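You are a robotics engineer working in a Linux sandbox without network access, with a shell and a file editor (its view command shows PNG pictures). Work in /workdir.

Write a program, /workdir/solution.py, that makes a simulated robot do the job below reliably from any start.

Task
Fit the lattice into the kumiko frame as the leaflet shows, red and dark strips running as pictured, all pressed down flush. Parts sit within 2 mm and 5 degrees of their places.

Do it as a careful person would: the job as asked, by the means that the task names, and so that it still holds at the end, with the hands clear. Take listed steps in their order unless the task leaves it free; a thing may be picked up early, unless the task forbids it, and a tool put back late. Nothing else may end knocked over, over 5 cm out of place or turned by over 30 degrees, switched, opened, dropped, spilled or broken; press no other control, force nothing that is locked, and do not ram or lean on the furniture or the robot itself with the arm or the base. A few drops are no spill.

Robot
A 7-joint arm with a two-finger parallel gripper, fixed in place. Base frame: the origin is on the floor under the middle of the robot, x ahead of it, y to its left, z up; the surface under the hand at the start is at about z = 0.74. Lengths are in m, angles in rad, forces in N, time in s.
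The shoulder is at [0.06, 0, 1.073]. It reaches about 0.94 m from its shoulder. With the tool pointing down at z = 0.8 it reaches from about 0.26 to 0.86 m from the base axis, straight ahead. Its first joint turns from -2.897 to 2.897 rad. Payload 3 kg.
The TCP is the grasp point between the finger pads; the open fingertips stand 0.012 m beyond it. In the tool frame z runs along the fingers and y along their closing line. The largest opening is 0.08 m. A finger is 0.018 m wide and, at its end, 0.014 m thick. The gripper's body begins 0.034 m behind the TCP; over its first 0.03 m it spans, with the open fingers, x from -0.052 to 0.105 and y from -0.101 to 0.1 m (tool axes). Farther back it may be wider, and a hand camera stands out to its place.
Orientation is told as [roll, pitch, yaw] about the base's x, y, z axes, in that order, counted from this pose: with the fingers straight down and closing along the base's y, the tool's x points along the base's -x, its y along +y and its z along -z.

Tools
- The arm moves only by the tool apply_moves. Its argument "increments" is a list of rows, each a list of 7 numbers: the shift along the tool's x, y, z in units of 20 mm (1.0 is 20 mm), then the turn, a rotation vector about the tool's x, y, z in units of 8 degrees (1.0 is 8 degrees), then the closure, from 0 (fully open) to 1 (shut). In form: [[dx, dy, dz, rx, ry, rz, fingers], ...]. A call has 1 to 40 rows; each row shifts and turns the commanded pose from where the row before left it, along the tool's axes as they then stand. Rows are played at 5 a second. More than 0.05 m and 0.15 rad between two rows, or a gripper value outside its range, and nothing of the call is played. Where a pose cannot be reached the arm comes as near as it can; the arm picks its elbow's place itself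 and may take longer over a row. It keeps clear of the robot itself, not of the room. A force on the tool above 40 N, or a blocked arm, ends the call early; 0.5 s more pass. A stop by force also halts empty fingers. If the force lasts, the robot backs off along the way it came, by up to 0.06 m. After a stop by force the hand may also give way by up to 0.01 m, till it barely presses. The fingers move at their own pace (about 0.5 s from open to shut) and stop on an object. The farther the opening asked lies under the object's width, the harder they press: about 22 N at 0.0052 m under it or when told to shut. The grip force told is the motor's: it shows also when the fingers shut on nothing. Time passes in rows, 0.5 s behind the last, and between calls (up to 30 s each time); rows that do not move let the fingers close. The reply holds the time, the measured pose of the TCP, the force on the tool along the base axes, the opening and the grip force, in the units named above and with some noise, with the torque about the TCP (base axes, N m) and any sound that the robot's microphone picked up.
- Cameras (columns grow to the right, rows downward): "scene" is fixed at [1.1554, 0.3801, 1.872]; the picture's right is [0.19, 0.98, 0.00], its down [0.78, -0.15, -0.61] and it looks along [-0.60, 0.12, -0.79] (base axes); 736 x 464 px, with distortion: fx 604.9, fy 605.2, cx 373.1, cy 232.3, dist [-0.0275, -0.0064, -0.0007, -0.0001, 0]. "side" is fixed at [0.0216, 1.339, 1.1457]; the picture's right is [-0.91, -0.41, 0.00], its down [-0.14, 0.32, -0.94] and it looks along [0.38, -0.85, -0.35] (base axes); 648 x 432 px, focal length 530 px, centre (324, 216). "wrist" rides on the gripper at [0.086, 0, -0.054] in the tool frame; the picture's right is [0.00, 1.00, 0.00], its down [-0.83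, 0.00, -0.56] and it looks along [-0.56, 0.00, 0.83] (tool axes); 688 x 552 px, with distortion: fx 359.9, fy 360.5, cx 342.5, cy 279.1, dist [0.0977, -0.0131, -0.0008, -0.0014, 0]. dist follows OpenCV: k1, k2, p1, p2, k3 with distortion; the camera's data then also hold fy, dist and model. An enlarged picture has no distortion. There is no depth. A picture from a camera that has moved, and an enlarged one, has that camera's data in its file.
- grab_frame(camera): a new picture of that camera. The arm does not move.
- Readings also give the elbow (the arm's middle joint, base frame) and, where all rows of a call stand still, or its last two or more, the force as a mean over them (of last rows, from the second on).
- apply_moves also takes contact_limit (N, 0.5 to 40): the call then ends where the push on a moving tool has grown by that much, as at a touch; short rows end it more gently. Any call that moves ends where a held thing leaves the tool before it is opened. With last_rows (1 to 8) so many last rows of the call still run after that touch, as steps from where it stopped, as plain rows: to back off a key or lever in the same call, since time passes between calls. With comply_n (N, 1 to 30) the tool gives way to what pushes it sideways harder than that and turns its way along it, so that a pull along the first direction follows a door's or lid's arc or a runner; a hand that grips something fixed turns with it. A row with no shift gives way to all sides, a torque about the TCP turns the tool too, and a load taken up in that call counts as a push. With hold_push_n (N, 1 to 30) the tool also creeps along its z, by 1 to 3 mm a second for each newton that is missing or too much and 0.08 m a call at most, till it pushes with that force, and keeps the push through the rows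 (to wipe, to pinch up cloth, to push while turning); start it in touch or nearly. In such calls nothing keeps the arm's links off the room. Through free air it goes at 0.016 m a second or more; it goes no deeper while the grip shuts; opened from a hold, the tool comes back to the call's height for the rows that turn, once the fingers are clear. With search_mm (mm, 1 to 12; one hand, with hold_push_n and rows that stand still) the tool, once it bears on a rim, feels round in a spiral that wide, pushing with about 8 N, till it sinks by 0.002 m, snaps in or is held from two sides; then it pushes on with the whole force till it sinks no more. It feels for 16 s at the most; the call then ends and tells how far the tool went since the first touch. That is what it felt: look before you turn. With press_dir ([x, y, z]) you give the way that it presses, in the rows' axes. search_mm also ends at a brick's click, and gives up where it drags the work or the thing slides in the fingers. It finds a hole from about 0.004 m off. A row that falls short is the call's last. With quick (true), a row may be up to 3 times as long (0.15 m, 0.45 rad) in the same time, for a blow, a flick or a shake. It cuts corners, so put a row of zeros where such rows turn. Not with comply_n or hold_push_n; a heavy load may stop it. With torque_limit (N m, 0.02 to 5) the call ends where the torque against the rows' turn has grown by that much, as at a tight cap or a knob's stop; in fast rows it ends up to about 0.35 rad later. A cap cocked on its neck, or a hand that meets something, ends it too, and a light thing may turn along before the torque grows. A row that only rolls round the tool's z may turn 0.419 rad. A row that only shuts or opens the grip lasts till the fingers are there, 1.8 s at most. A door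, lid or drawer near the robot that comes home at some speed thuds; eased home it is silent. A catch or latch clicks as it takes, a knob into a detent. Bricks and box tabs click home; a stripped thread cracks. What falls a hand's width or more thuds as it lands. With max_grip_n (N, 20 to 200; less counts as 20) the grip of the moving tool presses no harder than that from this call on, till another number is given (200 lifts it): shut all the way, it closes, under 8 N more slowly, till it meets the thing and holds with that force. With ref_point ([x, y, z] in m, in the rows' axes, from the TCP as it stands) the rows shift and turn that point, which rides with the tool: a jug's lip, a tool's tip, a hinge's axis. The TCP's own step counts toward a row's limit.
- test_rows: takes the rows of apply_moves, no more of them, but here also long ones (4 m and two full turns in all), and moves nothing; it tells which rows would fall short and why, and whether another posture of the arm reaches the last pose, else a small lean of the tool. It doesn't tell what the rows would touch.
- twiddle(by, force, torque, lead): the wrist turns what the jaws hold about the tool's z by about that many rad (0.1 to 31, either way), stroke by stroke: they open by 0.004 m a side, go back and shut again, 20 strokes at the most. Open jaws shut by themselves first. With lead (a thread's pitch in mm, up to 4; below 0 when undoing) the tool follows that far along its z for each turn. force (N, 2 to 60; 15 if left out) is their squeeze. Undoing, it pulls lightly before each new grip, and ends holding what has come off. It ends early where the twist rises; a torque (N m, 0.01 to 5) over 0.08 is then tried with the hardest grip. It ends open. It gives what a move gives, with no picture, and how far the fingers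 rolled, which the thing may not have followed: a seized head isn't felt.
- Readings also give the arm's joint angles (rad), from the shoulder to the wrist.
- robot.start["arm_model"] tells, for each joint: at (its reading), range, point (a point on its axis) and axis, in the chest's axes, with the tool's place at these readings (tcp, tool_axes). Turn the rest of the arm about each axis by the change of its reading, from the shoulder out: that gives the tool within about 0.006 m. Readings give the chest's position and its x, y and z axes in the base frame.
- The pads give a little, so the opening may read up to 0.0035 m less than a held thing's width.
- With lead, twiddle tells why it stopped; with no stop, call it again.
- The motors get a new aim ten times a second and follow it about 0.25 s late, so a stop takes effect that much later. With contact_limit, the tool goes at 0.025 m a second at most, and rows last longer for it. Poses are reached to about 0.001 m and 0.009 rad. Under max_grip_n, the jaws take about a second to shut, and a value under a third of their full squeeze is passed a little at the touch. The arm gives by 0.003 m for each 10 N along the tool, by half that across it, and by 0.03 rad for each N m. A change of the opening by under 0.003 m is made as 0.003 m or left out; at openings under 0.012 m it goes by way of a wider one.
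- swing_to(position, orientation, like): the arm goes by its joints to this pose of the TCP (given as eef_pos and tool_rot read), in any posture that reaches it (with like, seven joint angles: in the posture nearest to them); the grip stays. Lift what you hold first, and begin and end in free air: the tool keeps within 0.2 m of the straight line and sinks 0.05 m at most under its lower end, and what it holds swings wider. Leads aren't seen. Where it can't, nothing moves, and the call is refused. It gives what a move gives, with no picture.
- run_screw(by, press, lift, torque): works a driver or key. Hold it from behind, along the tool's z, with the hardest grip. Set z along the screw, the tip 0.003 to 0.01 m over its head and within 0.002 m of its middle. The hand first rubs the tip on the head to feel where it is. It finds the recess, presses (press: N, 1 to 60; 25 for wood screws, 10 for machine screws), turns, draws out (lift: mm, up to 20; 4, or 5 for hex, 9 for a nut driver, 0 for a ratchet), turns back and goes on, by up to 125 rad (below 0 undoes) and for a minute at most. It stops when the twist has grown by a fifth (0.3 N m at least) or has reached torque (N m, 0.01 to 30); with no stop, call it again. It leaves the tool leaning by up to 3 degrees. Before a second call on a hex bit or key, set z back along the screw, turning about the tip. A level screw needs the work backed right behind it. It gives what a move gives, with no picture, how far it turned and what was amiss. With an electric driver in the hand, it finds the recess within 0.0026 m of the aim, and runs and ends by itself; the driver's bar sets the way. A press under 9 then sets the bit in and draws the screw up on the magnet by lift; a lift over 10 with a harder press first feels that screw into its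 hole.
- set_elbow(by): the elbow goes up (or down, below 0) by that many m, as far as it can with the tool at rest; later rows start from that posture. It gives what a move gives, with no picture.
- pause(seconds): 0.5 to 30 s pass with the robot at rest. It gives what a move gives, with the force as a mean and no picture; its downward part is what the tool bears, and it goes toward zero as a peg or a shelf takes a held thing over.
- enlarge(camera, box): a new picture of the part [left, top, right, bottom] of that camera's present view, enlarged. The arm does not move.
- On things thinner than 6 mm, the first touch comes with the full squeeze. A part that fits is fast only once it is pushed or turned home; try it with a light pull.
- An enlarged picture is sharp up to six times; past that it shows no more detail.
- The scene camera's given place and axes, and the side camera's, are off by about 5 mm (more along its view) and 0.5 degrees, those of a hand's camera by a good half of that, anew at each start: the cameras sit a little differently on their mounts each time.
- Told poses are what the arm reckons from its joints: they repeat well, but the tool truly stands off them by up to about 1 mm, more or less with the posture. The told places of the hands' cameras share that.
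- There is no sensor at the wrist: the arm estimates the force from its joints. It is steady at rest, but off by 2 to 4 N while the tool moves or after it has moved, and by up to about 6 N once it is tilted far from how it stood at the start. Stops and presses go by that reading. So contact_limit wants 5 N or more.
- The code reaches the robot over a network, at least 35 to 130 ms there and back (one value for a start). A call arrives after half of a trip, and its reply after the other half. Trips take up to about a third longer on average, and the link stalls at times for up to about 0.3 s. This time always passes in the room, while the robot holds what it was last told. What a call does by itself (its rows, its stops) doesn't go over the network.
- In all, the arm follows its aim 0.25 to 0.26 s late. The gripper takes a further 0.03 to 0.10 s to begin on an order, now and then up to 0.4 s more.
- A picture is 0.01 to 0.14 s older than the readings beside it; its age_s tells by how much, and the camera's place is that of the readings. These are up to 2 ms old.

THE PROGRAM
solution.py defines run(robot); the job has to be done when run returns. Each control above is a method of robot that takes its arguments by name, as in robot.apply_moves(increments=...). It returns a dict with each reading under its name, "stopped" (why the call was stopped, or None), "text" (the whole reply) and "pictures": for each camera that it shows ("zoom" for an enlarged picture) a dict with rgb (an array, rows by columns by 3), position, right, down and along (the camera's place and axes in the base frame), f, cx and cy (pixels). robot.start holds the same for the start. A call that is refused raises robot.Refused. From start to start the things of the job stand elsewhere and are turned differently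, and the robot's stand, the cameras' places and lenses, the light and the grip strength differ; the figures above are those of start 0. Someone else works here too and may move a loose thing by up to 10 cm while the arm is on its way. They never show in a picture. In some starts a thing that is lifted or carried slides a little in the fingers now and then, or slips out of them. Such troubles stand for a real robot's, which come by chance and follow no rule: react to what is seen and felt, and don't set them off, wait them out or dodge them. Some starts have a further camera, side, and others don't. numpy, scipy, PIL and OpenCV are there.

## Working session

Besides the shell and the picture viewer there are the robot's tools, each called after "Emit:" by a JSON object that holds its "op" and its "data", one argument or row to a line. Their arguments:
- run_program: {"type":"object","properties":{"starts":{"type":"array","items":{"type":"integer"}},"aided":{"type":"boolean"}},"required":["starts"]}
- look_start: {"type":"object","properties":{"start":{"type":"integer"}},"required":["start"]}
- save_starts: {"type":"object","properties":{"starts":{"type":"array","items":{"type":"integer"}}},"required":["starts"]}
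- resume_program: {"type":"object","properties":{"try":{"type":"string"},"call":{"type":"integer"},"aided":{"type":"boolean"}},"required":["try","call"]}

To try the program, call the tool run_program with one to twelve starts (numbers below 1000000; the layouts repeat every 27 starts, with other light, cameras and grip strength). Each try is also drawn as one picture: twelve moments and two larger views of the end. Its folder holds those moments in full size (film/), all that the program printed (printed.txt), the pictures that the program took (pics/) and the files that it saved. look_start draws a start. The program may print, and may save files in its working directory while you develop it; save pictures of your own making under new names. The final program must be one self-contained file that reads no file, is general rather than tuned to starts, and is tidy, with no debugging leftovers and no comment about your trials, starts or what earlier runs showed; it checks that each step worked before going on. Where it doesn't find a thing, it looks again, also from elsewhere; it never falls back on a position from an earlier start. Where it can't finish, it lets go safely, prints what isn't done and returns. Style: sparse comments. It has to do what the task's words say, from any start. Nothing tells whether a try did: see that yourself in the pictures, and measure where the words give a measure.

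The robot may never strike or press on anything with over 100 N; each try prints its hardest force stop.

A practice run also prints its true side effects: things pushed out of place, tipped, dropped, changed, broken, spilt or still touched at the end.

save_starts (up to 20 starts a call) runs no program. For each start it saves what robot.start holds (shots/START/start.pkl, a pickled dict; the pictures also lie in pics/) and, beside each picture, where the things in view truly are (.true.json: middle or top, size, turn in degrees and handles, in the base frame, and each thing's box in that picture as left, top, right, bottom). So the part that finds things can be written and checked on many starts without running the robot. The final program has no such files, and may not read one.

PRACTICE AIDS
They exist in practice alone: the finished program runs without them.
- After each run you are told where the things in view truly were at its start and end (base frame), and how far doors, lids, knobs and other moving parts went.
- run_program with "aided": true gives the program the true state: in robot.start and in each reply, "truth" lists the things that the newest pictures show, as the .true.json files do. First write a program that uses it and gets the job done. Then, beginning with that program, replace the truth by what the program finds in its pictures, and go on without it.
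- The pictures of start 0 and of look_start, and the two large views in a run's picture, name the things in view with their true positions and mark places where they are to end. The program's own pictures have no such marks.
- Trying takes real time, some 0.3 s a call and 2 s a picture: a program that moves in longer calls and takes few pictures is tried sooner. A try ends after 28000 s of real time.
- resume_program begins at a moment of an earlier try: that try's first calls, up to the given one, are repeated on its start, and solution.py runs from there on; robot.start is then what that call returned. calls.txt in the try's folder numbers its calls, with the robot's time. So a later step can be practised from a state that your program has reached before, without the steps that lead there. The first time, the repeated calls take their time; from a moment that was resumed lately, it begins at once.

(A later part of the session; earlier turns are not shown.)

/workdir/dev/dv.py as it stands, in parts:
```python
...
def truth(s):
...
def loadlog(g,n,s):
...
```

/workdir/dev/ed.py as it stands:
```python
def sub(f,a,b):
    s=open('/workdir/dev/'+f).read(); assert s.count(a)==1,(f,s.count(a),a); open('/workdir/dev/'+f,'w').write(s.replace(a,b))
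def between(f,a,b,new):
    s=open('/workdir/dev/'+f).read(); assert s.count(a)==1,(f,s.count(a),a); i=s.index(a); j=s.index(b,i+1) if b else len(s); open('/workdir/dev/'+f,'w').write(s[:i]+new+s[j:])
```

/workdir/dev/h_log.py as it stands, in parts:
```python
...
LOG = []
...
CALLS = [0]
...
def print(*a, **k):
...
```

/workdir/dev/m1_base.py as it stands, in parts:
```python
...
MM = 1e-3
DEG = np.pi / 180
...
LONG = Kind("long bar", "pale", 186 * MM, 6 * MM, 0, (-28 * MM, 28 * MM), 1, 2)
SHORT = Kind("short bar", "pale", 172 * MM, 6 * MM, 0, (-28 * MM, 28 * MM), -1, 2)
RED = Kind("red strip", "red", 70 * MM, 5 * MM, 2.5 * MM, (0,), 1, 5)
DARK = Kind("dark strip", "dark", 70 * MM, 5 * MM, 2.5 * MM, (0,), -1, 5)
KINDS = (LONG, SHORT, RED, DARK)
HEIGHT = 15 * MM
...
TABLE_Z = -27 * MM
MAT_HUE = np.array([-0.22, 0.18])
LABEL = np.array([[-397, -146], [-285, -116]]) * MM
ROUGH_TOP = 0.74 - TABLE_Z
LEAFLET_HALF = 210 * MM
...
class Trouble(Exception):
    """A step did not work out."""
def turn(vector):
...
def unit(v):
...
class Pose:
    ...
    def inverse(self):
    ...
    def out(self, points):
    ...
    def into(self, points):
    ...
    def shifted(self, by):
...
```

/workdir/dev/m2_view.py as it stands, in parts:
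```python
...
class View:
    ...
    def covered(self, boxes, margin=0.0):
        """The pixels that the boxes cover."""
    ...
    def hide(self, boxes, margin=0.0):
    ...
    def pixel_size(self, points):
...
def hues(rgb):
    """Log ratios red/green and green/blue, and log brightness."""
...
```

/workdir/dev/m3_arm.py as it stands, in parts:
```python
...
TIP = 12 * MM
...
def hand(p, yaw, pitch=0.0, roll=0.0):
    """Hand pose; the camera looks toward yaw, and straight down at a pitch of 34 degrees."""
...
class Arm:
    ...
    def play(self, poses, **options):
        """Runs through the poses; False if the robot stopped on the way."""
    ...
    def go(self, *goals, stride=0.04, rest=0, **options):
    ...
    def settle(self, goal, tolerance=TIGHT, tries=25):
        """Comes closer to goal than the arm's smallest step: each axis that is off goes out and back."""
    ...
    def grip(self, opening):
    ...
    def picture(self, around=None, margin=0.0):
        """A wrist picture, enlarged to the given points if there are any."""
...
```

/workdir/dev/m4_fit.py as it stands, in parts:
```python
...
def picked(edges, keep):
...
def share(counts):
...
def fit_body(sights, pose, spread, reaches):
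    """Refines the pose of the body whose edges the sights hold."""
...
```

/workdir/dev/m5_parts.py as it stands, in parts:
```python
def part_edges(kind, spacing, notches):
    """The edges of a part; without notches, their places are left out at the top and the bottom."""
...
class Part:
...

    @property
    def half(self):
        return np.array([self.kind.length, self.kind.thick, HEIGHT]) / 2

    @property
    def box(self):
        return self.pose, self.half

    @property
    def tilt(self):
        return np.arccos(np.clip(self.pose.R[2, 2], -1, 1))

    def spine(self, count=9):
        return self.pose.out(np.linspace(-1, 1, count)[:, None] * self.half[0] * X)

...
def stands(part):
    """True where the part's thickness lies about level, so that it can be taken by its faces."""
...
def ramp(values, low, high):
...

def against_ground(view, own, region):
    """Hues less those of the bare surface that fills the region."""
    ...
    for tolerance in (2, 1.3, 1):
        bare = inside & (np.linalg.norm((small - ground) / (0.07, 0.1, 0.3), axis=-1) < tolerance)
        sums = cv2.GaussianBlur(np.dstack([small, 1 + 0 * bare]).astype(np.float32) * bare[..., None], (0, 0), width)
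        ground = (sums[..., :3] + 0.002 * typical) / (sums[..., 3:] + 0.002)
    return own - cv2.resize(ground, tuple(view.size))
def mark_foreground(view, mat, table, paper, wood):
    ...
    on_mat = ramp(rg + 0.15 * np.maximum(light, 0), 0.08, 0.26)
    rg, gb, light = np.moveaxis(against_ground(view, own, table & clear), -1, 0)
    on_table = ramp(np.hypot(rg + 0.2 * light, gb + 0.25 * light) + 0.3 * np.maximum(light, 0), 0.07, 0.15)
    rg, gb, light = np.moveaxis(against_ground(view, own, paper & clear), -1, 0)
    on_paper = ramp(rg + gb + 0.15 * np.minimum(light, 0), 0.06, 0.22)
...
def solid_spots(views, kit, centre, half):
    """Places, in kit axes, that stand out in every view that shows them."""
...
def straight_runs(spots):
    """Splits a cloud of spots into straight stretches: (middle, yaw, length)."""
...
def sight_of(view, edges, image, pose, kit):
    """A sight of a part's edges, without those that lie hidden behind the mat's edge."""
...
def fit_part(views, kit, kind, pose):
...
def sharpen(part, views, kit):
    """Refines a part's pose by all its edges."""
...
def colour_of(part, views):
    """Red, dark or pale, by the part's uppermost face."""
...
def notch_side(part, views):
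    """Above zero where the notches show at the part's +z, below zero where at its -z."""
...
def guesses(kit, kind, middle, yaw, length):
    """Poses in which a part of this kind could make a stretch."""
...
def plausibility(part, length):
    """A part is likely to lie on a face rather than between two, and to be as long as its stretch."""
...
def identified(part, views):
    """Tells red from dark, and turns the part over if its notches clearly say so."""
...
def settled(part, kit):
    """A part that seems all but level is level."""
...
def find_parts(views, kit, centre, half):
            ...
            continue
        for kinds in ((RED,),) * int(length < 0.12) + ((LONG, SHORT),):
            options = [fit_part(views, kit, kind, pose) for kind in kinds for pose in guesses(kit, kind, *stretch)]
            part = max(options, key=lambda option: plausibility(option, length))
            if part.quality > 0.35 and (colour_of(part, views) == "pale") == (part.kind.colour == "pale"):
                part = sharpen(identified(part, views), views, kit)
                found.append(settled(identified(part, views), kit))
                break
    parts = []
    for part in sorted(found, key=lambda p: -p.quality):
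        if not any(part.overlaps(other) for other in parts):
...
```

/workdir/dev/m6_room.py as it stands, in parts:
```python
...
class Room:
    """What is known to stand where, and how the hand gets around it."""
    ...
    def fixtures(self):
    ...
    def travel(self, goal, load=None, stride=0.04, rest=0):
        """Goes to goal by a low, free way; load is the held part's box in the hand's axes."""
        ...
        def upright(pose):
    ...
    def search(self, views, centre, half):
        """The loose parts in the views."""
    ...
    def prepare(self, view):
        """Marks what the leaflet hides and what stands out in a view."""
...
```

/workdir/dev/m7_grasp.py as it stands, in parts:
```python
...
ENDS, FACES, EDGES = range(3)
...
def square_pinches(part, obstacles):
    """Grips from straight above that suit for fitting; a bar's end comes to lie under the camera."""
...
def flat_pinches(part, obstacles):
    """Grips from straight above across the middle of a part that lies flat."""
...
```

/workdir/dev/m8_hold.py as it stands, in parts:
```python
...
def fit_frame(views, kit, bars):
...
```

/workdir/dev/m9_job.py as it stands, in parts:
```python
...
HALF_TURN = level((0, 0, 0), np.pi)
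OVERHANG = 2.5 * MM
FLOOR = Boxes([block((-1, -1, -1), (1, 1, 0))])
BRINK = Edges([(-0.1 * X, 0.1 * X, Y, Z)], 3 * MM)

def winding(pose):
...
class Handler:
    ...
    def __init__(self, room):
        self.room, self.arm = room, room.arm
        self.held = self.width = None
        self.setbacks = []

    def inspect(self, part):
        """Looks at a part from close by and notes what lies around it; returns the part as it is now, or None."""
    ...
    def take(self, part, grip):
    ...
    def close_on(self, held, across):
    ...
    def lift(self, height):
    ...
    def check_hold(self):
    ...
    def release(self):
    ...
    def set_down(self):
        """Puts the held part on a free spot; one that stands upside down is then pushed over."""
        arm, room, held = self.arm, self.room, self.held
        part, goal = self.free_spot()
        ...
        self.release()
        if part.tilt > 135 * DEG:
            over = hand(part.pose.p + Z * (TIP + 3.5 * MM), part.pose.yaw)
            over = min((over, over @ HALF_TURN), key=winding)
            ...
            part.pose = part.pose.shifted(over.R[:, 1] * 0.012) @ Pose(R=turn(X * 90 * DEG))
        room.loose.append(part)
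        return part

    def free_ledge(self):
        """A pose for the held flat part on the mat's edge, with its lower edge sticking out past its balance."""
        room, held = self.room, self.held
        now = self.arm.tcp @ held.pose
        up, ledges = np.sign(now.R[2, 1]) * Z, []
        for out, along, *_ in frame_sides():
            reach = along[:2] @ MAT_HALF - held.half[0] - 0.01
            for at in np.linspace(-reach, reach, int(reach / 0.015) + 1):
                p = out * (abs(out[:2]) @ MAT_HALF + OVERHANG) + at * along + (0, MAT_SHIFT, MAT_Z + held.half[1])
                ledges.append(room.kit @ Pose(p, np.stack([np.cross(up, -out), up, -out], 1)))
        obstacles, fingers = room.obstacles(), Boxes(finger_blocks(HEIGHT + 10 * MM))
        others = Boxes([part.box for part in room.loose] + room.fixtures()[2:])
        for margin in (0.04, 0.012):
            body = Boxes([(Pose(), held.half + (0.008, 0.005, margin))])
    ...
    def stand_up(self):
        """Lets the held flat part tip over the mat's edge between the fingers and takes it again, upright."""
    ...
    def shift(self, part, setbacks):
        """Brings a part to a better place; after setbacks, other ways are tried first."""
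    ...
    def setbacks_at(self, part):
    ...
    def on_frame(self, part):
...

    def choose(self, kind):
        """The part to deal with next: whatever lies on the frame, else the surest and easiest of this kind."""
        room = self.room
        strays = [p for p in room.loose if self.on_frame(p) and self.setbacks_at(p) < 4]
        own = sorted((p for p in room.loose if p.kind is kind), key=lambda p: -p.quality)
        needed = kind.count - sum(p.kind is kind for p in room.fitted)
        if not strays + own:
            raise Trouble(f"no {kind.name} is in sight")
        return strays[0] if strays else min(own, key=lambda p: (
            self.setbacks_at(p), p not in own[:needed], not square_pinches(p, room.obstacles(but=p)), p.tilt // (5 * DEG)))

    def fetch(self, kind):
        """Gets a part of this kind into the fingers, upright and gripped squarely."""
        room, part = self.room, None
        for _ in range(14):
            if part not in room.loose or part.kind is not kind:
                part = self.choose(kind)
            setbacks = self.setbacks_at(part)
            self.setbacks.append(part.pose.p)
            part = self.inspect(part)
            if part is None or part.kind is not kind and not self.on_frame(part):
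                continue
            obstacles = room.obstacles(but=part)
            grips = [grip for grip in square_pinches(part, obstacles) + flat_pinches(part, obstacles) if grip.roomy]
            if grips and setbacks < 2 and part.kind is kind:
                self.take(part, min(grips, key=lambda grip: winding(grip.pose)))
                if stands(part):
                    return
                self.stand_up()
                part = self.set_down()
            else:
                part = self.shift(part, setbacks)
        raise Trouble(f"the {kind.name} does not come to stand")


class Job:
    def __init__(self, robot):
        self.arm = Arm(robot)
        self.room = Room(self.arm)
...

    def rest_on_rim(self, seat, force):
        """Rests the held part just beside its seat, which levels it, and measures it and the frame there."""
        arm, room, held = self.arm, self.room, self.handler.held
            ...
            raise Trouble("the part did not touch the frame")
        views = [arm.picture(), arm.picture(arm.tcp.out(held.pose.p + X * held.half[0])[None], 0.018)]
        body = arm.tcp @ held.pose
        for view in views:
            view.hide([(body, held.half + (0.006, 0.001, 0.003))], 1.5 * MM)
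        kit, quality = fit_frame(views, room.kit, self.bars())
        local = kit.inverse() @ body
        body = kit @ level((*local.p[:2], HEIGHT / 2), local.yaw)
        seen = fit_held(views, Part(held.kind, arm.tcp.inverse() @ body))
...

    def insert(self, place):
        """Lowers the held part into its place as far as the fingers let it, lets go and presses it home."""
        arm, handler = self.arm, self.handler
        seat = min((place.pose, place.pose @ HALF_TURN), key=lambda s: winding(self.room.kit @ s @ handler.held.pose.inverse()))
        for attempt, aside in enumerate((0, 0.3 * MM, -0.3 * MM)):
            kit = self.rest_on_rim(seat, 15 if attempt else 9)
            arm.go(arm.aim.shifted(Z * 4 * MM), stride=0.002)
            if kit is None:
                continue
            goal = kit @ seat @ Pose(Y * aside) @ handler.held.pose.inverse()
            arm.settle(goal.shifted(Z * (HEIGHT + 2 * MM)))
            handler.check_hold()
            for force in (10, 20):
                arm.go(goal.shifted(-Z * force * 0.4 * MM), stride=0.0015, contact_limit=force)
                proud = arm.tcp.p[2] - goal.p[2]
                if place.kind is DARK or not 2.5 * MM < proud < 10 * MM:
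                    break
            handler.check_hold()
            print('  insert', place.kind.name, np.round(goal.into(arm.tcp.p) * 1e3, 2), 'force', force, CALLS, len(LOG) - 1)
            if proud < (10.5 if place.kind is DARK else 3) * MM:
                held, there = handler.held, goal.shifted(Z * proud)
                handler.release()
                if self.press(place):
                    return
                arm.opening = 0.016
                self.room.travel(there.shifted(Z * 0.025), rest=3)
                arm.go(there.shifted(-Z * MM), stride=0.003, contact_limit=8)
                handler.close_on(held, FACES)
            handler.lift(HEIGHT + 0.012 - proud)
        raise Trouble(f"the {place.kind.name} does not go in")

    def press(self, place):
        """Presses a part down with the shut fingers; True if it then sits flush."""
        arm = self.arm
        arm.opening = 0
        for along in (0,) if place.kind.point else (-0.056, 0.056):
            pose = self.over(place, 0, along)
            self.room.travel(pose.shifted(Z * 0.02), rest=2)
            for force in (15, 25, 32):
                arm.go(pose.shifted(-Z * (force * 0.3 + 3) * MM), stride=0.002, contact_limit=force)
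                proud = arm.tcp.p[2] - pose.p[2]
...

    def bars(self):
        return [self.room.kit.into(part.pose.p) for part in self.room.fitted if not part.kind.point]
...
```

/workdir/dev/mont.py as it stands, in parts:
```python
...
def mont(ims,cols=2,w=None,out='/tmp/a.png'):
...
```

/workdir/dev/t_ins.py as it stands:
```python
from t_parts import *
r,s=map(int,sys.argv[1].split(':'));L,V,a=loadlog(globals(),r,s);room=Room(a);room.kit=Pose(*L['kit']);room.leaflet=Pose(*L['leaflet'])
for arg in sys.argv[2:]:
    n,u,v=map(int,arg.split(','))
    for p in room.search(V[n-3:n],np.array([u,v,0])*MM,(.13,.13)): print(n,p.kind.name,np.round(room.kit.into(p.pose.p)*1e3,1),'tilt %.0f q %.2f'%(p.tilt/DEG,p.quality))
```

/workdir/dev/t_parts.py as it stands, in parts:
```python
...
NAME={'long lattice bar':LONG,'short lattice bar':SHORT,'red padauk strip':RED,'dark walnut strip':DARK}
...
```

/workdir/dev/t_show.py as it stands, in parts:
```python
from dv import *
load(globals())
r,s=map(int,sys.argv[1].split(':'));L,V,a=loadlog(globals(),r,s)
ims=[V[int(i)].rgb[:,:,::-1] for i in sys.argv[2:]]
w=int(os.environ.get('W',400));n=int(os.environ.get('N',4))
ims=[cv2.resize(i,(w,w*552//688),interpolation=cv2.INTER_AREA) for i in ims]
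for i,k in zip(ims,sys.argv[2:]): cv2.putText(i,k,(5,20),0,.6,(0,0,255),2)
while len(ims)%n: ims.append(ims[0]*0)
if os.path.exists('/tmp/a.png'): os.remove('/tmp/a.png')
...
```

View /tmp/a.png

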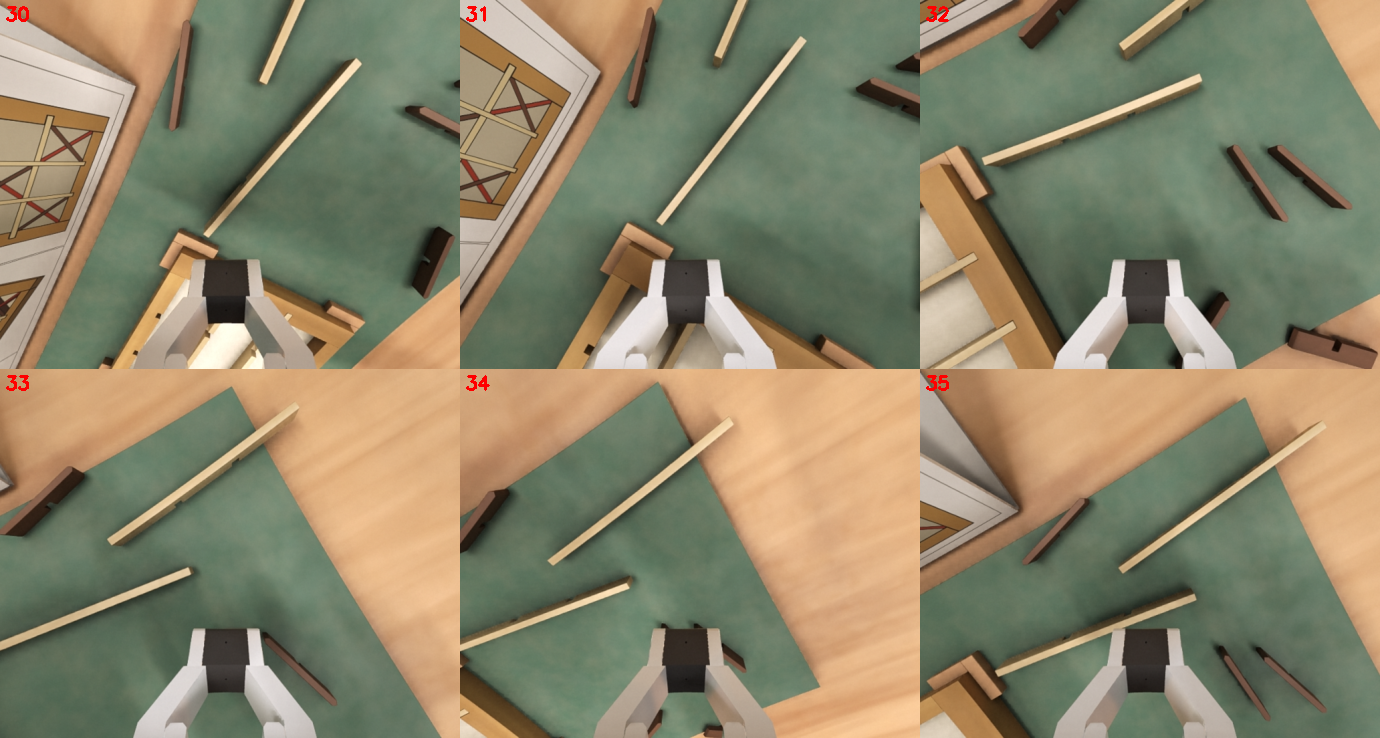

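```bash
cd /workdir/dev; python3 - <<'P'
from ed import *
between('m9_job.py','    def insert(self, place):','    def bars(self):','''    def insert(self, place):
        """Lowers the held part into its place as far as the fingers let it, lets go and presses it home."""
        arm, handler = self.arm, self.handler
        seat = min((place.pose, place.pose @ HALF_TURN), key=lambda s: winding(self.room.kit @ s @ handler.held.pose.inverse()))
        for attempt, aside in enumerate((0, 0.3 * MM, -0.3 * MM)):
            kit = self.rest_on_rim(seat, 15 if attempt else 9)
            arm.go(arm.aim.shifted(Z * 4 * MM), stride=0.002)
            if kit is None:
                continue
            held = handler.held
            goal = kit @ seat @ Pose(Y * aside) @ held.pose.inverse()
            arm.settle(goal.shifted(Z * (HEIGHT + 2 * MM)))
            handler.check_hold()
            for force in (10, 20):
                arm.go(goal.shifted(-Z * force * 0.4 * MM), stride=0.0015, contact_limit=force)
                proud = arm.tcp.p[2] - goal.p[2]
                if place.kind is DARK or not 4 * MM < proud < ENGAGED:
                    break
            handler.check_hold()
            print('  insert', place.kind.name, np.round(goal.into(arm.tcp.p) * 1e3, 2), 'force', force, CALLS, len(LOG) - 1)
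            there = goal.shifted(Z * proud)
            if proud > ENGAGED and self.pull_out(kit):
                continue
            handler.release()
            if self.press(place):
                return
            arm.opening = 0.016
            self.room.travel(there.shifted(Z * 0.025), rest=3)
            arm.go(there.shifted(-Z * MM), stride=0.003, contact_limit=8)
            handler.close_on(held, FACES)
            if not self.pull_out(kit):
                handler.release()
                break
        raise Trouble(f"the {place.kind.name} does not go in")

    def pull_out(self, kit):
        """Draws the held part out of its place; if the frame comes along, puts it back and returns False."""
        arm, start = self.arm, self.arm.aim
        self.handler.lift(7 * MM)
        arm.play([arm.aim])
        found, quality = self.frame_past_held([arm.picture()], kit)
        print('  pull_out', np.round(kit.into(found.p) * 1e3, 1), quality)
        if quality < 0.5 or found.p[2] > kit.p[2] + 1.5 * MM:
            arm.go(start.shifted(-Z * 3 * MM), stride=0.002, contact_limit=8)
            return False
        self.handler.lift(HEIGHT)
        return True

    def press(self, place):
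        """Presses a part down with the shut fingers; True if it then sits flush."""
        arm, heights = self.arm, []
        arm.opening = 0
        for along in (0,) if place.kind.point else (0, -0.056, 0.056):
            pose = self.over(place, 0, along)
            self.room.travel(pose.shifted(Z * 0.02), rest=2)
            for force in (15, 25, 32):
                arm.go(pose.shifted(-Z * (force * 0.3 + 3) * MM), stride=0.002, contact_limit=force)
                proud = arm.tcp.p[2] - pose.p[2]
                print('   press', force, round(proud * 1e3, 2), arm.reply.get('sounds'))
                if proud < 0.8 * MM:
                    break
            heights.append(proud)
            arm.go(pose.shifted(Z * 0.02))
        return max(np.abs(heights[-2:])) < 2 * MM

''')
sub('m9_job.py','''        views = [arm.picture(), arm.picture(arm.tcp.out(held.pose.p + X * held.half[0])[None], 0.018)]
        body = arm.tcp @ held.pose
        for view in views:
            view.hide([(body, held.half + (0.006, 0.001, 0.003))], 1.5 * MM)
        kit, quality = fit_frame(views, room.kit, self.bars())
        local = kit.inverse() @ body
''','''        views = [arm.picture(), arm.picture(arm.tcp.out(held.pose.p + X * held.half[0])[None], 0.018)]
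        kit, quality = self.frame_past_held(views, room.kit)
        local = kit.inverse() @ arm.tcp @ held.pose
''')
sub('m9_job.py','''    def rest_on_rim(self, seat, force):
''','''    def frame_past_held(self, views, kit):
        held = self.handler.held
        for view in views:
            view.hide([(self.arm.tcp @ held.pose, held.half + (0.006, 0.001, 0.003))], 1.5 * MM)
        return fit_frame(views, kit, self.bars())

    def rest_on_rim(self, seat, force):
''')
sub('m9_job.py','OVERHANG = 2.5 * MM\n','OVERHANG = 2.5 * MM\nENGAGED = 11.5 * MM\n')
sub('m9_job.py','''        """Puts the held part on a free spot; one that stands upside down is then pushed over."""
''','''        """Puts the held part on a free spot."""
''')
between('m9_job.py','        if part.tilt > 135 * DEG:\n','    def free_ledge(self):','''        room.loose.append(part)
        return part

    def topple(self, part):
        """Pushes over a part that stands upside down on a free spot."""
        arm = self.arm
        over = hand(part.pose.p + Z * (TIP + 3.5 * MM), part.pose.yaw)
        over = min((over, over @ HALF_TURN), key=winding)
        arm.opening = 0.03
        self.room.travel(over, stride=0.01)
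        arm.go(over.shifted(over.R[:, 1] * 0.022), stride=0.003, contact_limit=10)
        arm.go(arm.aim.shifted(Z * 0.025))
        part.pose = part.pose.shifted(over.R[:, 1] * 0.012) @ Pose(R=turn(X * 90 * DEG))
        return part

''')
between('m9_job.py','    def choose(self, kind):','class Job:','''    def choose(self, kind):
        """The part to deal with next: whatever lies on the frame, else the surest and easiest of this kind."""
        room = self.room
        strays = [p for p in room.loose if self.on_frame(p) and self.setbacks_at(p) < 4]
        own = sorted((p for p in room.loose if p.may_be(kind)), key=lambda p: (p.kind is not kind, -p.quality))
        needed = kind.count - sum(p.kind is kind for p in room.fitted)
        if not strays + own:
            raise Trouble(f"no {kind.name} is in sight")
        return strays[0] if strays else min(own, key=lambda p: (
            self.setbacks_at(p), p not in own[:needed], not square_pinches(p, room.obstacles(but=p)), p.tilt // (5 * DEG)))

    def fetch(self, kind):
        """Gets a part of this kind into the fingers, upright and gripped squarely."""
        room, part = self.room, None
        for _ in range(14):
            if part not in room.loose or not part.may_be(kind):
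                part = self.choose(kind)
            setbacks, staged = self.setbacks_at(part), part is self.staged
            self.setbacks.append(part.pose.p)
            part = self.inspect(part)
            if part is None or not (part.may_be(kind) or self.on_frame(part)):
                continue
            obstacles = room.obstacles(but=part)
            grips = square_pinches(part, obstacles) + flat_pinches(part, obstacles)
            if grips and setbacks < 2 and part.kind is kind:
                self.take(part, min(grips, key=lambda grip: winding(grip.pose)))
                if stands(part):
                    return
                self.stand_up()
                part = self.set_down()
            elif staged and part.inverted:
                part = self.topple(part)
            else:
                part = self.shift(part, setbacks)
        raise Trouble(f"the {kind.name} does not come to stand")


''')
sub('m9_job.py','''        room.loose.append(part)
        return part

    def topple''','''        room.loose.append(part)
        self.staged = part
        return part

    def topple''')
sub('m9_job.py','self.held = self.width = None\n','self.held = self.width = self.staged = None\n')
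sub('m5_parts.py','''    def spine(self, count=9):
''','''    @property
    def inverted(self):
        return self.tilt > 135 * DEG

    def may_be(self, kind):
        """A part that seems to stand upside down may well be its sibling kind, upright."""
        return self.kind is kind or self.inverted and self.kind.point == kind.point

    def spine(self, count=9):
''')
between('m5_parts.py','        for kinds in ((RED,),) * int(length < 0.12)','    parts = []\n','''        for kinds in ((RED,),) * int(length < 0.12) + ((LONG, SHORT),):
            options = [max((fit_part(views, kit, kind, pose) for pose in guesses(kit, kind, *stretch)),
                           key=lambda part: plausibility(part, length)) for kind in kinds]
            options = [identified(sharpen(identified(part, views), views, kit), views) for part in options
                       if part.quality > 0.35 and (colour_of(part, views) == "pale") == (part.kind.colour == "pale")]
            if options:
                found.append(settled(max(options, key=lambda part: plausibility(part, length) - 0.1 * part.inverted), kit))
                break
''')
P
python3 t_ins.py 24:16 33,207,74 36,345,117 60,215,73; python3 t_parts.py 23:26 21:19 23:20 23:25 23:1 23:9 23:23 24:12 24:16 24:4 24:6 24:22 24:3 24:13 24:7 21:2 | grep -v "^   q\| OK "
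```

```text
33 dark strip [298.7 -29.8 -10.2] tilt 0 q 0.90
33 dark strip [232.  158.9 -10.1] tilt 0 q 0.87
33 short bar [344.7 117.   -9.9] tilt 0 q 0.85
33 short bar [214.8  73.2 -10. ] tilt 0 q 0.81
36 long bar [207.8  74.3  -9.9] tilt 0 q 0.91
36 dark strip [231.9 159.1  -9.7] tilt 0 q 0.85
36 short bar [344.9 117.1  -9.8] tilt 0 q 0.80
60 dark strip [232.  158.8 -10. ] tilt 0 q 0.81
60 dark strip [332.4 -44.   -8.7] tilt 0 q 0.76
60 short bar [214.8  73.4  -9.9] tilt 0 q 0.75
60 dark strip [297.9 -29.5  -9.8] tilt 0 q 0.67
26 14 0.5 8.3
19 14 0.7 7.2
   red padauk strip WRONG dark strip [-0.216 -0.822  2.106] dyaw -0.3 tilt 20/0 q 0.58
20 14 0.5 5.9
25 14 0.5 7.6
1 15 0.5 7.9
  EXTRA dark strip [0.402 0.129 0.747] 0.49
9 16 0.8 7.4
  EXTRA dark strip [0.105 0.618 0.756] 0.5
  EXTRA dark strip [0.402 0.154 0.742] 0.43
23 14 0.7 8.4
12 14 0.8 9.9
16 14 0.5 5.3
4 14 0.6 6.5
6 14 0.5 12.0
22 14 0.5 8.7
3 15 0.5 11.0
  EXTRA long bar [0.478 0.043 0.749] 0.52
13 15 0.5 5.1
  EXTRA dark strip [0.406 0.163 0.738] 0.51
7 14 0.4 6.0
2 15 0.4 10.2
  EXTRA long bar [0.447 0.069 0.741] 0.68
```

```bash
cd /workdir/dev; cat > t_len.py <<'P'
from t_parts import *
MARKS={k:picked(e,abs(unit(e.step)[:,0])<.5) for k in KINDS for e in [part_edges(k,1.5*MM,True)]}
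def marks(part,views,kit):
    sights=[sight_of(v,MARKS[part.kind],v.smooth,part.pose,kit) for v in views if v.pixel_size(part.pose.p)<1.3*MM]
    if not sights: return 0
    return share(fit_body(sights,part.pose,[.001,1e-4,1e-4,1e-3,1e-3,1e-3],np.array([1.5,1,.8])*MM)[1])
def test(room,views,centre,half,s,tag):
    kit=room.kit;views=[room.prepare(v) for v in views];T=[t for t in truth(s) if 'bar' in t['name']]
    for stretch in straight_runs(solid_spots(views,kit,centre,half)):
        length=stretch[2]
        if length<.12: continue
        options=[max((fit_part(views,kit,kind,pose) for pose in guesses(kit,kind,*stretch)),key=lambda p:plausibility(p,length)) for kind in (LONG,SHORT)]
        t=min(T,key=lambda t:np.linalg.norm(options[0].pose.p-t['centre']))
        if np.linalg.norm(options[0].pose.p-t['centre'])>.015: continue
        options=[identified(sharpen(identified(p,views),views,kit),views) for p in options]
        if NAME[t['name']] is SHORT: options.reverse()
        a=np.array([[plausibility(p,length),notch_side(p,views)*p.kind.notch_side,marks(p,views,kit),p.inverted] for p in options])
        print(s,tag,t['name'][:5],'pl %.2f %.2f  ev %.1f %.1f  marks %.2f %.2f inv %d %d'%tuple(a.T.ravel()),'<<<' if a[0,0]-a[1,0]<.05 else '')
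for arg in sys.argv[1:]:
    r,s=map(int,arg.split(':'));L,V,a=loadlog(globals(),r,s);room=Room(a);room.kit=Pose(*L['kit']);room.leaflet=Pose(*L['leaflet'])
    test(room,V[:12],np.zeros(3),(.56,.32),s,'sv')
    for l in open(f'/workdir/runs/{r:03d}_start{s}/out.txt'):
        m=re.match(r'  inspect \w+ bar \[ *(-?\d+)\. +(-?\d+)\..* (\d+)$',l)
        if m: n=int(m[3]);test(room,V[n-3:n],np.array([int(m[1]),int(m[2]),0])*MM,(.13,.13),s,str(n))
P
(python3 t_len.py 24:16 24:12 24:4 24:6 > /tmp/l1 & python3 t_len.py 24:22 24:3 24:7 23:25 23:26 >/tmp/l2; wait); grep "<<<" /tmp/l1 /tmp/l2 -h; echo; cat /tmp/l1 /tmp/l2 | wc -l;  cat /tmp/l1 /tmp/l2 | awk '{print $5-$6, $8-$9, $11-$12, $0}' | sort -k3 -n | head -12
```

```text
37
0.13 0.7 0.01 12 29 short pl 0.80 0.67  ev 1.5 0.8  marks 0.68 0.67 inv 0 1 
0.18 0.7 0.08 16 sv long  pl 0.86 0.68  ev 1.3 0.6  marks 0.70 0.62 inv 0 1 
0.18 0.2 0.11 12 sv long  pl 0.55 0.37  ev 0.2 0.0  marks 0.70 0.59 inv 0 0 
0.2 1.3 0.11 4 sv long  pl 0.71 0.51  ev 2.2 0.9  marks 0.69 0.58 inv 0 1 
0.17 1.1 0.13 12 sv short pl 0.48 0.31  ev 0.7 -0.4  marks 0.50 0.37 inv 0 0 
0.21 1.5 0.15 16 sv long  pl 0.84 0.63  ev 2.2 0.7  marks 0.65 0.50 inv 0 1 
0.1 1 0.18 12 15 long  pl 0.73 0.63  ev 1.7 0.7  marks 0.75 0.57 inv 0 1 
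0.18 5.3 0.18 4 sv long  pl 0.79 0.61  ev 9.8 4.5  marks 0.71 0.53 inv 0 1 
0.19 1.8 0.19 4 sv short pl 0.51 0.32  ev 1.6 -0.2  marks 0.59 0.40 inv 0 0 
0.21 1.2 0.19 4 26 long  pl 0.82 0.61  ev 2.5 1.3  marks 0.52 0.33 inv 0 1 
0.23 1.6 0.22 16 15 long  pl 0.84 0.61  ev 3.1 1.5  marks 0.70 0.48 inv 0 1 
0.24 1.2 0.22 6 sv short pl 0.71 0.47  ev 0.8 -0.4  marks 0.67 0.45 inv 0 0 bash:  6022 Killed                     python3 t_len.py 24:22 24:3 24:7 23:25 23:26 > /tmp/l2
```

```bash
cd /workdir/dev; free -m | head -2; grep "^16" /tmp/l1; cat /tmp/l2 | head -30
```

```text
               total        used        free      shared  buff/cache   available
Mem:            3984         319        3574          13         312        3665
16 sv long  pl 0.84 0.63  ev 2.2 0.7  marks 0.65 0.50 inv 0 1 
16 sv long  pl 0.86 0.68  ev 1.3 0.6  marks 0.70 0.62 inv 0 1 
16 sv short pl 0.90 0.70  ev 1.6 0.8  marks 0.83 0.58 inv 0 1 
16 sv short pl 0.78 0.67  ev 1.0 -0.5  marks 0.79 0.45 inv 0 0 
16 15 long  pl 0.84 0.61  ev 3.1 1.5  marks 0.70 0.48 inv 0 1 
16 15 long  pl 0.88 0.68  ev 2.1 1.0  marks 0.78 0.51 inv 0 1 
16 22 long  pl 0.86 0.65  ev 2.4 1.2  marks 0.75 0.49 inv 0 1 
16 33 short pl 0.79 0.54  ev 1.1 -0.5  marks 0.67 0.35 inv 0 0 
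16 36 short pl 0.77 0.50  ev 0.8 -0.4  marks 0.59 0.27 inv 0 0 
16 60 short pl 0.74 0.50  ev 1.0 -0.4  marks 0.58 0.26 inv 0 0 
```

```bash
cd /workdir/dev; sed -i 's/if length<.12: continue/if length<.05: continue/' t_len.py; python3 t_len.py 24:16 | tail -7; python3 t_len.py 24:22;  python3 t_len.py 24:3
```

```text
16 15 long  pl 0.88 0.68  ev 2.1 1.0  marks 0.78 0.51 inv 0 1 
16 22 long  pl 0.86 0.65  ev 2.4 1.2  marks 0.75 0.49 inv 0 1 
16 33 short pl 0.79 0.54  ev 1.1 -0.5  marks 0.67 0.35 inv 0 0 
16 33 short pl 0.71 0.70  ev 0.7 0.0  marks 0.81 0.79 inv 0 0 <<<
16 36 short pl 0.77 0.50  ev 0.8 -0.4  marks 0.59 0.27 inv 0 0 
16 36 short pl 0.77 0.77  ev 0.7 -0.2  marks 0.77 0.52 inv 0 0 <<<
16 60 short pl 0.74 0.50  ev 1.0 -0.4  marks 0.58 0.26 inv 0 0 
22 sv long  pl 0.87 0.66  ev 1.2 0.6  marks 0.87 0.67 inv 0 1 
22 sv short pl 0.82 0.56  ev 2.3 1.0  marks 0.81 0.48 inv 0 1 
22 sv short pl 0.81 0.56  ev 1.9 0.8  marks 0.77 0.51 inv 0 1 
22 sv long  pl 0.65 0.61  ev 1.2 -0.5  marks 0.87 0.60 inv 0 0 <<<
22 15 long  pl 0.88 0.66  ev 1.6 0.8  marks 0.86 0.55 inv 0 1 
22 15 long  pl 0.73 0.69  ev 1.2 0.7  marks 0.80 0.55 inv 0 1 <<<
22 22 long  pl 0.74 0.63  ev 0.9 -0.3  marks 0.81 0.63 inv 0 0 
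22 33 short pl 0.83 0.53  ev 1.2 -0.5  marks 0.80 0.20 inv 0 0 
22 33 short pl 0.78 0.62  ev 2.2 1.0  marks 0.80 0.48 inv 0 1 
22 40 short pl 0.78 0.56  ev 0.9 -0.4  marks 0.75 0.34 inv 0 0 
3 sv long  pl 0.84 0.70  ev 0.5 -0.5  marks 0.82 0.71 inv 0 0 
3 sv short pl 0.77 0.56  ev 1.1 -0.3  marks 0.75 0.52 inv 0 0 
3 sv long  pl 0.67 0.62  ev 1.6 0.8  marks 0.83 0.61 inv 0 1 <<<
3 sv short pl 0.59 0.48  ev 16.5 7.9  marks 0.88 0.63 inv 0 0 
3 sv long  pl 0.42 0.36  ev 0.5 0.0  marks 0.73 0.60 inv 0 0 
3 15 long  pl 0.91 0.68  ev 1.6 0.9  marks 0.87 0.55 inv 0 1 
3 15 long  pl 0.76 0.71  ev 0.5 -0.2  marks 0.88 0.65 inv 0 0 
3 22 long  pl 0.78 0.64  ev 1.9 1.0  marks 0.79 0.45 inv 0 1 
3 33 short pl 0.92 0.60  ev 1.0 -0.4  marks 0.78 0.34 inv 0 0 
3 33 short pl 0.66 0.58  ev 18.6 8.9  marks 0.99 0.43 inv 0 0 
3 33 short pl 0.34 0.41  ev 0.1 9.0  marks 0.14 0.42 inv 0 0 <<<
3 58 short pl 0.79 0.50  ev 21.1 10.3  marks 0.90 0.45 inv 0 0 
3 67 short pl 0.83 0.60  ev 0.5 -0.2  marks 0.63 0.30 inv 0 0 
```

```bash
cd /workdir/dev; python3 - <<'P'
from ed import *
sub('m5_parts.py','''                found.append(settled(max(options, key=lambda part: plausibility(part, length) - 0.1 * part.inverted), kit))
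''','''                notches = np.array([notch_side(part, views) * part.kind.notch_side for part in options])
                merits = [plausibility(part, length) - 0.1 * part.inverted for part in options]
                found.append(settled(options[np.argmax(merits + 0.4 * notches / (abs(notches).max() + 0.3))], kit))
''')
P
python3 t_ins.py 24:16 33,207,74 36,345,117 | grep bar; python3 t_ins.py 24:3 42,303,182 58,303,182; N=3 W=460 python3 t_show.py 024:3 39 40 41 55 56 57
```

```text
33 short bar [344.7 117.   -9.9] tilt 0 q 0.85
33 short bar [214.8  73.2 -10. ] tilt 0 q 0.81
36 short bar [214.8  73.2 -10. ] tilt 0 q 0.91
36 short bar [344.9 117.1  -9.8] tilt 0 q 0.80
58 short bar [303.4 181.4 -17.5] tilt 102 q 0.87
```

View /tmp/a.png

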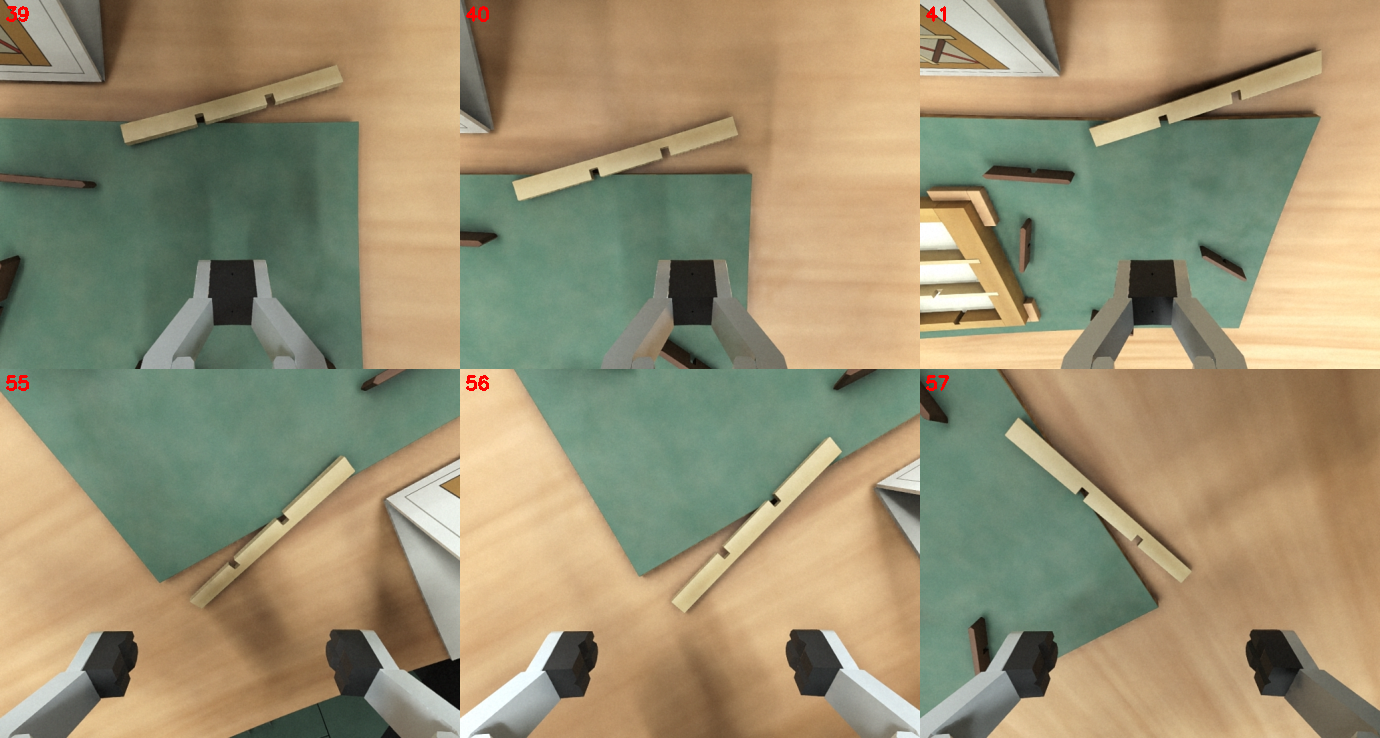

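```bash
cd /workdir/dev; cat > t_fg.py <<'P'
from t_parts import *
r,s=map(int,sys.argv[1].split(':'));L,V,a=loadlog(globals(),r,s);room=Room(a);room.kit=kit=Pose(*L['kit']);room.leaflet=Pose(*L['leaflet'])
n,u,v=map(int,sys.argv[2].split(','));views=[room.prepare(x) for x in V[n-3:n]];c=np.array([u,v,0])*MM
for st in straight_runs(solid_spots(views,kit,c,(.13,.13))):
    print(st)
    if st[2]>.035:
      for kind in (RED,LONG,SHORT):
        p=max((fit_part(views,kit,kind,pose) for pose in guesses(kit,kind,*st)),key=lambda p:plausibility(p,st[2]))
        print('   ',kind.name,np.round(kit.into(p.pose.p)*1e3),'%.0f %.2f'%(p.tilt/DEG,p.quality),colour_of(p,views))
ims=[]
for v in views:
    f=np.dstack([v.strips*255]*3).astype(np.uint8);f[v.hidden>0]=(90,0,0);f[(v.telling<.5)&(v.hidden==0)]=(0,70,0);ims.append(f)
mont(ims,3,460)
P
python3 t_fg.py 24:3 42,303,182
```

```text
(array([0.261, 0.172]), np.float64(0.374097261829286), np.float64(0.08908432628094518))
    red strip [254. 167. -13.] 76 0.70 pale
    long bar [217. 156. -12.] 98 0.29 pale
    short bar [223. 158. -12.] 75 0.34 pale
(array([0.204, 0.244]), np.float64(1.8179363521531904), np.float64(0.032024063451465336))
(array([0.318, 0.175]), np.float64(0.36636947579618095), np.float64(0.031873404962111926))
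(array([0.186, 0.121]), np.float64(-0.051610748912239574), np.float64(0.02606855566274043))
```

View /tmp/a.png

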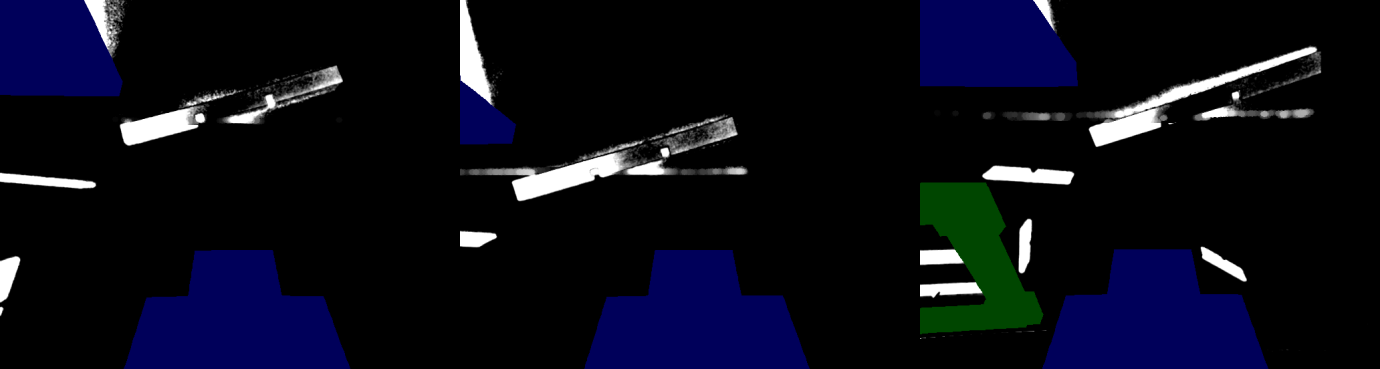

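```bash
cd /workdir/dev; cat > t_tab.py <<'P'
from t_parts import *
for arg,idx,n,u,v in (('24:3',[39,40,41,55,56,57,5,6,7],58,303,182),('23:26',[12,13,14,9,10,11],15,-322,185),('24:22',[19,20,21],22,-302,187)):
    r,s=map(int,arg.split(':'));L,V,a=loadlog(globals(),r,s);room=Room(a);room.kit=kit=Pose(*L['kit']);room.leaflet=Pose(*L['leaflet'])
    p=min(room.search(V[n-3:n],np.array([u,v,0])*MM,(.13,.13)),key=lambda p:np.linalg.norm(kit.into(p.pose.p)[:2]*1e3-(u,v)))
    for i in idx:
        w=room.prepare(V[i]);own=hues(w.smooth);mat=w.covered([room.fixtures()[1]],4*MM)
        bar=w.covered([(p.pose,p.half-.0015)])&~mat&(w.hidden==0)
        near=w.covered([p.box],.05)&~w.covered([p.box],.002)&~mat&(w.hidden==0)
        if bar.sum()<50: continue
        g=np.median(own[near],0);b=own[bar]-g;t=own[near]-g
        f=lambda x:-(x[:,0]-.6*x[:,1])
        f2=lambda x:-(x[:,0]-.4*x[:,1])-.05*x[:,2]
        print(s,i,'ground',g,'bar',np.median(b,0),'f bar',np.percentile(f(b),[10,50]),'tab',np.percentile(f(t),[90,99]),'f2',np.percentile(f2(b),[10,50]),np.percentile(f2(t),[90,99]))
    del V,L
P
python3 t_tab.py
```

```text
3 39 ground [0.251 0.352 4.896] bar [-0.107 -0.006  0.073] f bar [0.088 0.103] tab [0.04  0.056] f2 [0.088 0.101] [0.03  0.047]
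3 40 ground [0.24  0.329 4.997] bar [-0.102 -0.015  0.107] f bar [0.085 0.097] tab [0.022 0.053] f2 [0.084 0.094] [0.016 0.048]
3 41 ground [0.23  0.308 5.08 ] bar [-0.089  0.02   0.038] f bar [0.087 0.099] tab [0.024 0.038] f2 [0.083 0.094] [0.02  0.034]
3 55 ground [0.25  0.354 4.993] bar [-0.118 -0.026  0.086] f bar [0.089 0.109] tab [0.02  0.043] f2 [0.094 0.108] [0.019 0.04 ]
3 56 ground [0.218 0.311 5.132] bar [-0.125 -0.026  0.207] f bar [0.093 0.107] tab [0.032 0.059] f2 [0.094 0.103] [0.027 0.105]
3 57 ground [0.223 0.307 5.011] bar [-0.123 -0.012  0.205] f bar [0.103 0.115] tab [0.02  0.035] f2 [0.097 0.108] [0.018 0.03 ]
3 5 ground [0.209 0.317 5.13 ] bar [-0.108 -0.013  0.123] f bar [0.078 0.096] tab [0.02  0.033] f2 [0.081 0.094] [0.017 0.03 ]
3 6 ground [0.244 0.359 5.018] bar [-0.103 -0.022 -0.007] f bar [0.077 0.09 ] tab [0.027 0.038] f2 [0.084 0.095] [0.024 0.035]
3 7 ground [0.253 0.357 4.988] bar [-0.112 -0.019  0.093] f bar [0.088 0.1  ] tab [0.014 0.027] f2 [0.09 0.1 ] [0.012 0.024]
26 12 ground [0.213 0.316 5.251] bar [-0.11  -0.035  0.122] f bar [0.076 0.086] tab [0.018 0.026] f2 [0.082 0.089] [0.012 0.022]
26 13 ground [0.233 0.322 5.088] bar [-0.112 -0.026  0.081] f bar [0.084 0.095] tab [0.033 0.043] f2 [0.085 0.097] [0.026 0.035]
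26 14 ground [0.248 0.342 5.11 ] bar [-0.121 -0.03   0.053] f bar [0.094 0.105] tab [0.038 0.047] f2 [0.098 0.108] [0.031 0.04 ]
22 19 ground [0.225 0.312 5.097] bar [-0.1   -0.034  0.081] f bar [0.049 0.085] tab [0.016 0.025] f2 [0.046 0.087] [0.016 0.022]
22 20 ground [0.222 0.289 5.158] bar [-0.129 -0.046  0.17 ] f bar [0.094 0.101] tab [0.024 0.071] f2 [0.097 0.102] [0.021 0.11 ]
22 21 ground [0.217 0.303 5.204] bar [-0.109 -0.038  0.075] f bar [0.044 0.085] tab [0.016 0.064] f2 [0.055 0.089] [0.014 0.122]
```

```bash
cd /workdir/dev; python3 - <<'P'
from ed import *
sub('m5_parts.py','def against_ground(view, own, region):','def against_ground(view, own, region, palest=np.inf):')
sub('m5_parts.py','''        bare = inside & (np.linalg.norm((small - ground) / (0.07, 0.1, 0.3), axis=-1) < tolerance)
''','''        bare = inside & (np.linalg.norm((small - ground) / (0.07, 0.1, 0.3), axis=-1) < tolerance)
        bare &= (small - ground) @ PALENESS < palest
''')
sub('m5_parts.py','''    rg, gb, light = np.moveaxis(against_ground(view, own, table & clear), -1, 0)
    on_table = ramp(np.hypot(rg + 0.2 * light, gb + 0.25 * light) + 0.3 * np.maximum(light, 0), 0.07, 0.15)
''','''    off_table = against_ground(view, own, table & clear, 0.05)
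    rg, gb, light = np.moveaxis(off_table, -1, 0)
    on_table = ramp(np.hypot(rg + 0.2 * light, gb + 0.25 * light) + 0.3 * np.maximum(light, 0), 0.07, 0.15)
    on_table = np.maximum(on_table, ramp(off_table @ PALENESS, 0.035, 0.08))
''')
sub('m1_base.py','MAT_HUE = np.array([-0.22, 0.18])\n','MAT_HUE = np.array([-0.22, 0.18])\nPALENESS = np.array([-1, 0.4, -0.05])\n')
P
python3 t_fg.py 24:3 42,303,182;cp /tmp/a.png /tmp/b.png; for x in 23:26 21:19 23:20 23:25 23:1 23:9 23:23 24:12 24:16 24:4 24:6 24:22 24:3 24:13 24:7 21:2; do python3 t_parts.py $x 24:6 | awk '/^6 /&&NR>1{exit} {print}' | grep -v " OK " | cut -c1-100; done
```

```text
(array([0.303, 0.182]), np.float64(0.28659958871770613), np.float64(0.1747166191579685))
    red strip [254. 167. -13.] 77 0.72 pale
    long bar [310. 184. -17.] 78 0.64 pale
    short bar [303. 182. -17.] 79 0.89 pale
(array([0.204, 0.244]), np.float64(1.8179363521531904), np.float64(0.032024063451465336))
(array([0.186, 0.121]), np.float64(-0.051610748912239574), np.float64(0.02606855566274043))
26 14 0.7 8.9
   q [0.72 0.73 0.73 0.74 0.75 0.76 0.76 0.79 0.79 0.79 0.8  0.81 0.83 0.9 ]
19 14 0.7 7.9
   red padauk strip WRONG dark strip [-0.216 -0.822  2.106] dyaw -0.3 tilt 20/0 q 0.58
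   q [0.58 0.66 0.7  0.72 0.74 0.74 0.78 0.79 0.81 0.82 0.82 0.83 0.84 0.84]
20 14 0.7 7.6
   q [0.66 0.73 0.77 0.78 0.79 0.82 0.84 0.86 0.9  0.91 0.92 0.94 0.95 0.96]
25 14 0.5 6.8
   q [0.55 0.59 0.59 0.64 0.65 0.69 0.71 0.71 0.72 0.76 0.77 0.78 0.79 0.86]
1 15 0.5 9.5
  EXTRA dark strip [0.402 0.129 0.747] 0.49
   q [0.75 0.77 0.77 0.78 0.79 0.79 0.8  0.85 0.85 0.86 0.87 0.87 0.92 0.94]
9 16 0.6 9.2
  EXTRA dark strip [0.105 0.618 0.756] 0.5
  EXTRA dark strip [0.402 0.154 0.742] 0.43
   q [0.62 0.69 0.7  0.77 0.77 0.78 0.78 0.79 0.8  0.8  0.8  0.8  0.84 0.85]
23 14 0.7 8.1
   q [0.71 0.71 0.73 0.74 0.78 0.78 0.79 0.8  0.82 0.82 0.82 0.85 0.89 0.95]
12 16 0.7 12.8
  EXTRA short bar [0.934 0.237 0.739] 0.56
  EXTRA short bar [0.577 0.093 0.749] 0.45
   q [0.43 0.47 0.48 0.48 0.48 0.51 0.51 0.51 0.53 0.56 0.57 0.57 0.66 0.7 ]
16 14 0.7 6.6
   q [0.64 0.66 0.69 0.72 0.77 0.78 0.84 0.85 0.86 0.87 0.88 0.89 0.91 0.92]
4 14 0.6 5.5
   q [0.44 0.5  0.52 0.54 0.58 0.59 0.6  0.61 0.67 0.7  0.71 0.71 0.72 0.81]
6 14 0.5 7.0
   q [0.7  0.71 0.74 0.74 0.75 0.77 0.78 0.81 0.82 0.82 0.83 0.84 0.86 0.87]
22 14 0.5 7.5
   q [0.64 0.72 0.81 0.82 0.83 0.83 0.83 0.85 0.85 0.85 0.86 0.87 0.88 0.88]
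3 15 0.6 9.2
  EXTRA short bar [0.481 0.05  0.748] 0.48
   q [0.7  0.73 0.73 0.8  0.81 0.82 0.82 0.85 0.85 0.86 0.87 0.87 0.88 0.89]
13 15 0.5 4.9
  EXTRA dark strip [0.406 0.163 0.738] 0.51
   q [0.76 0.76 0.78 0.79 0.79 0.82 0.82 0.83 0.86 0.87 0.88 0.91 0.93 0.95]
7 14 0.6 6.2
   q [0.72 0.72 0.73 0.81 0.83 0.84 0.85 0.87 0.88 0.89 0.89 0.9  0.94 0.96]
2 15 0.5 10.6
  EXTRA long bar [0.447 0.069 0.741] 0.68
   q [0.63 0.72 0.74 0.75 0.75 0.75 0.75 0.76 0.77 0.78 0.81 0.81 0.82 0.86]
```

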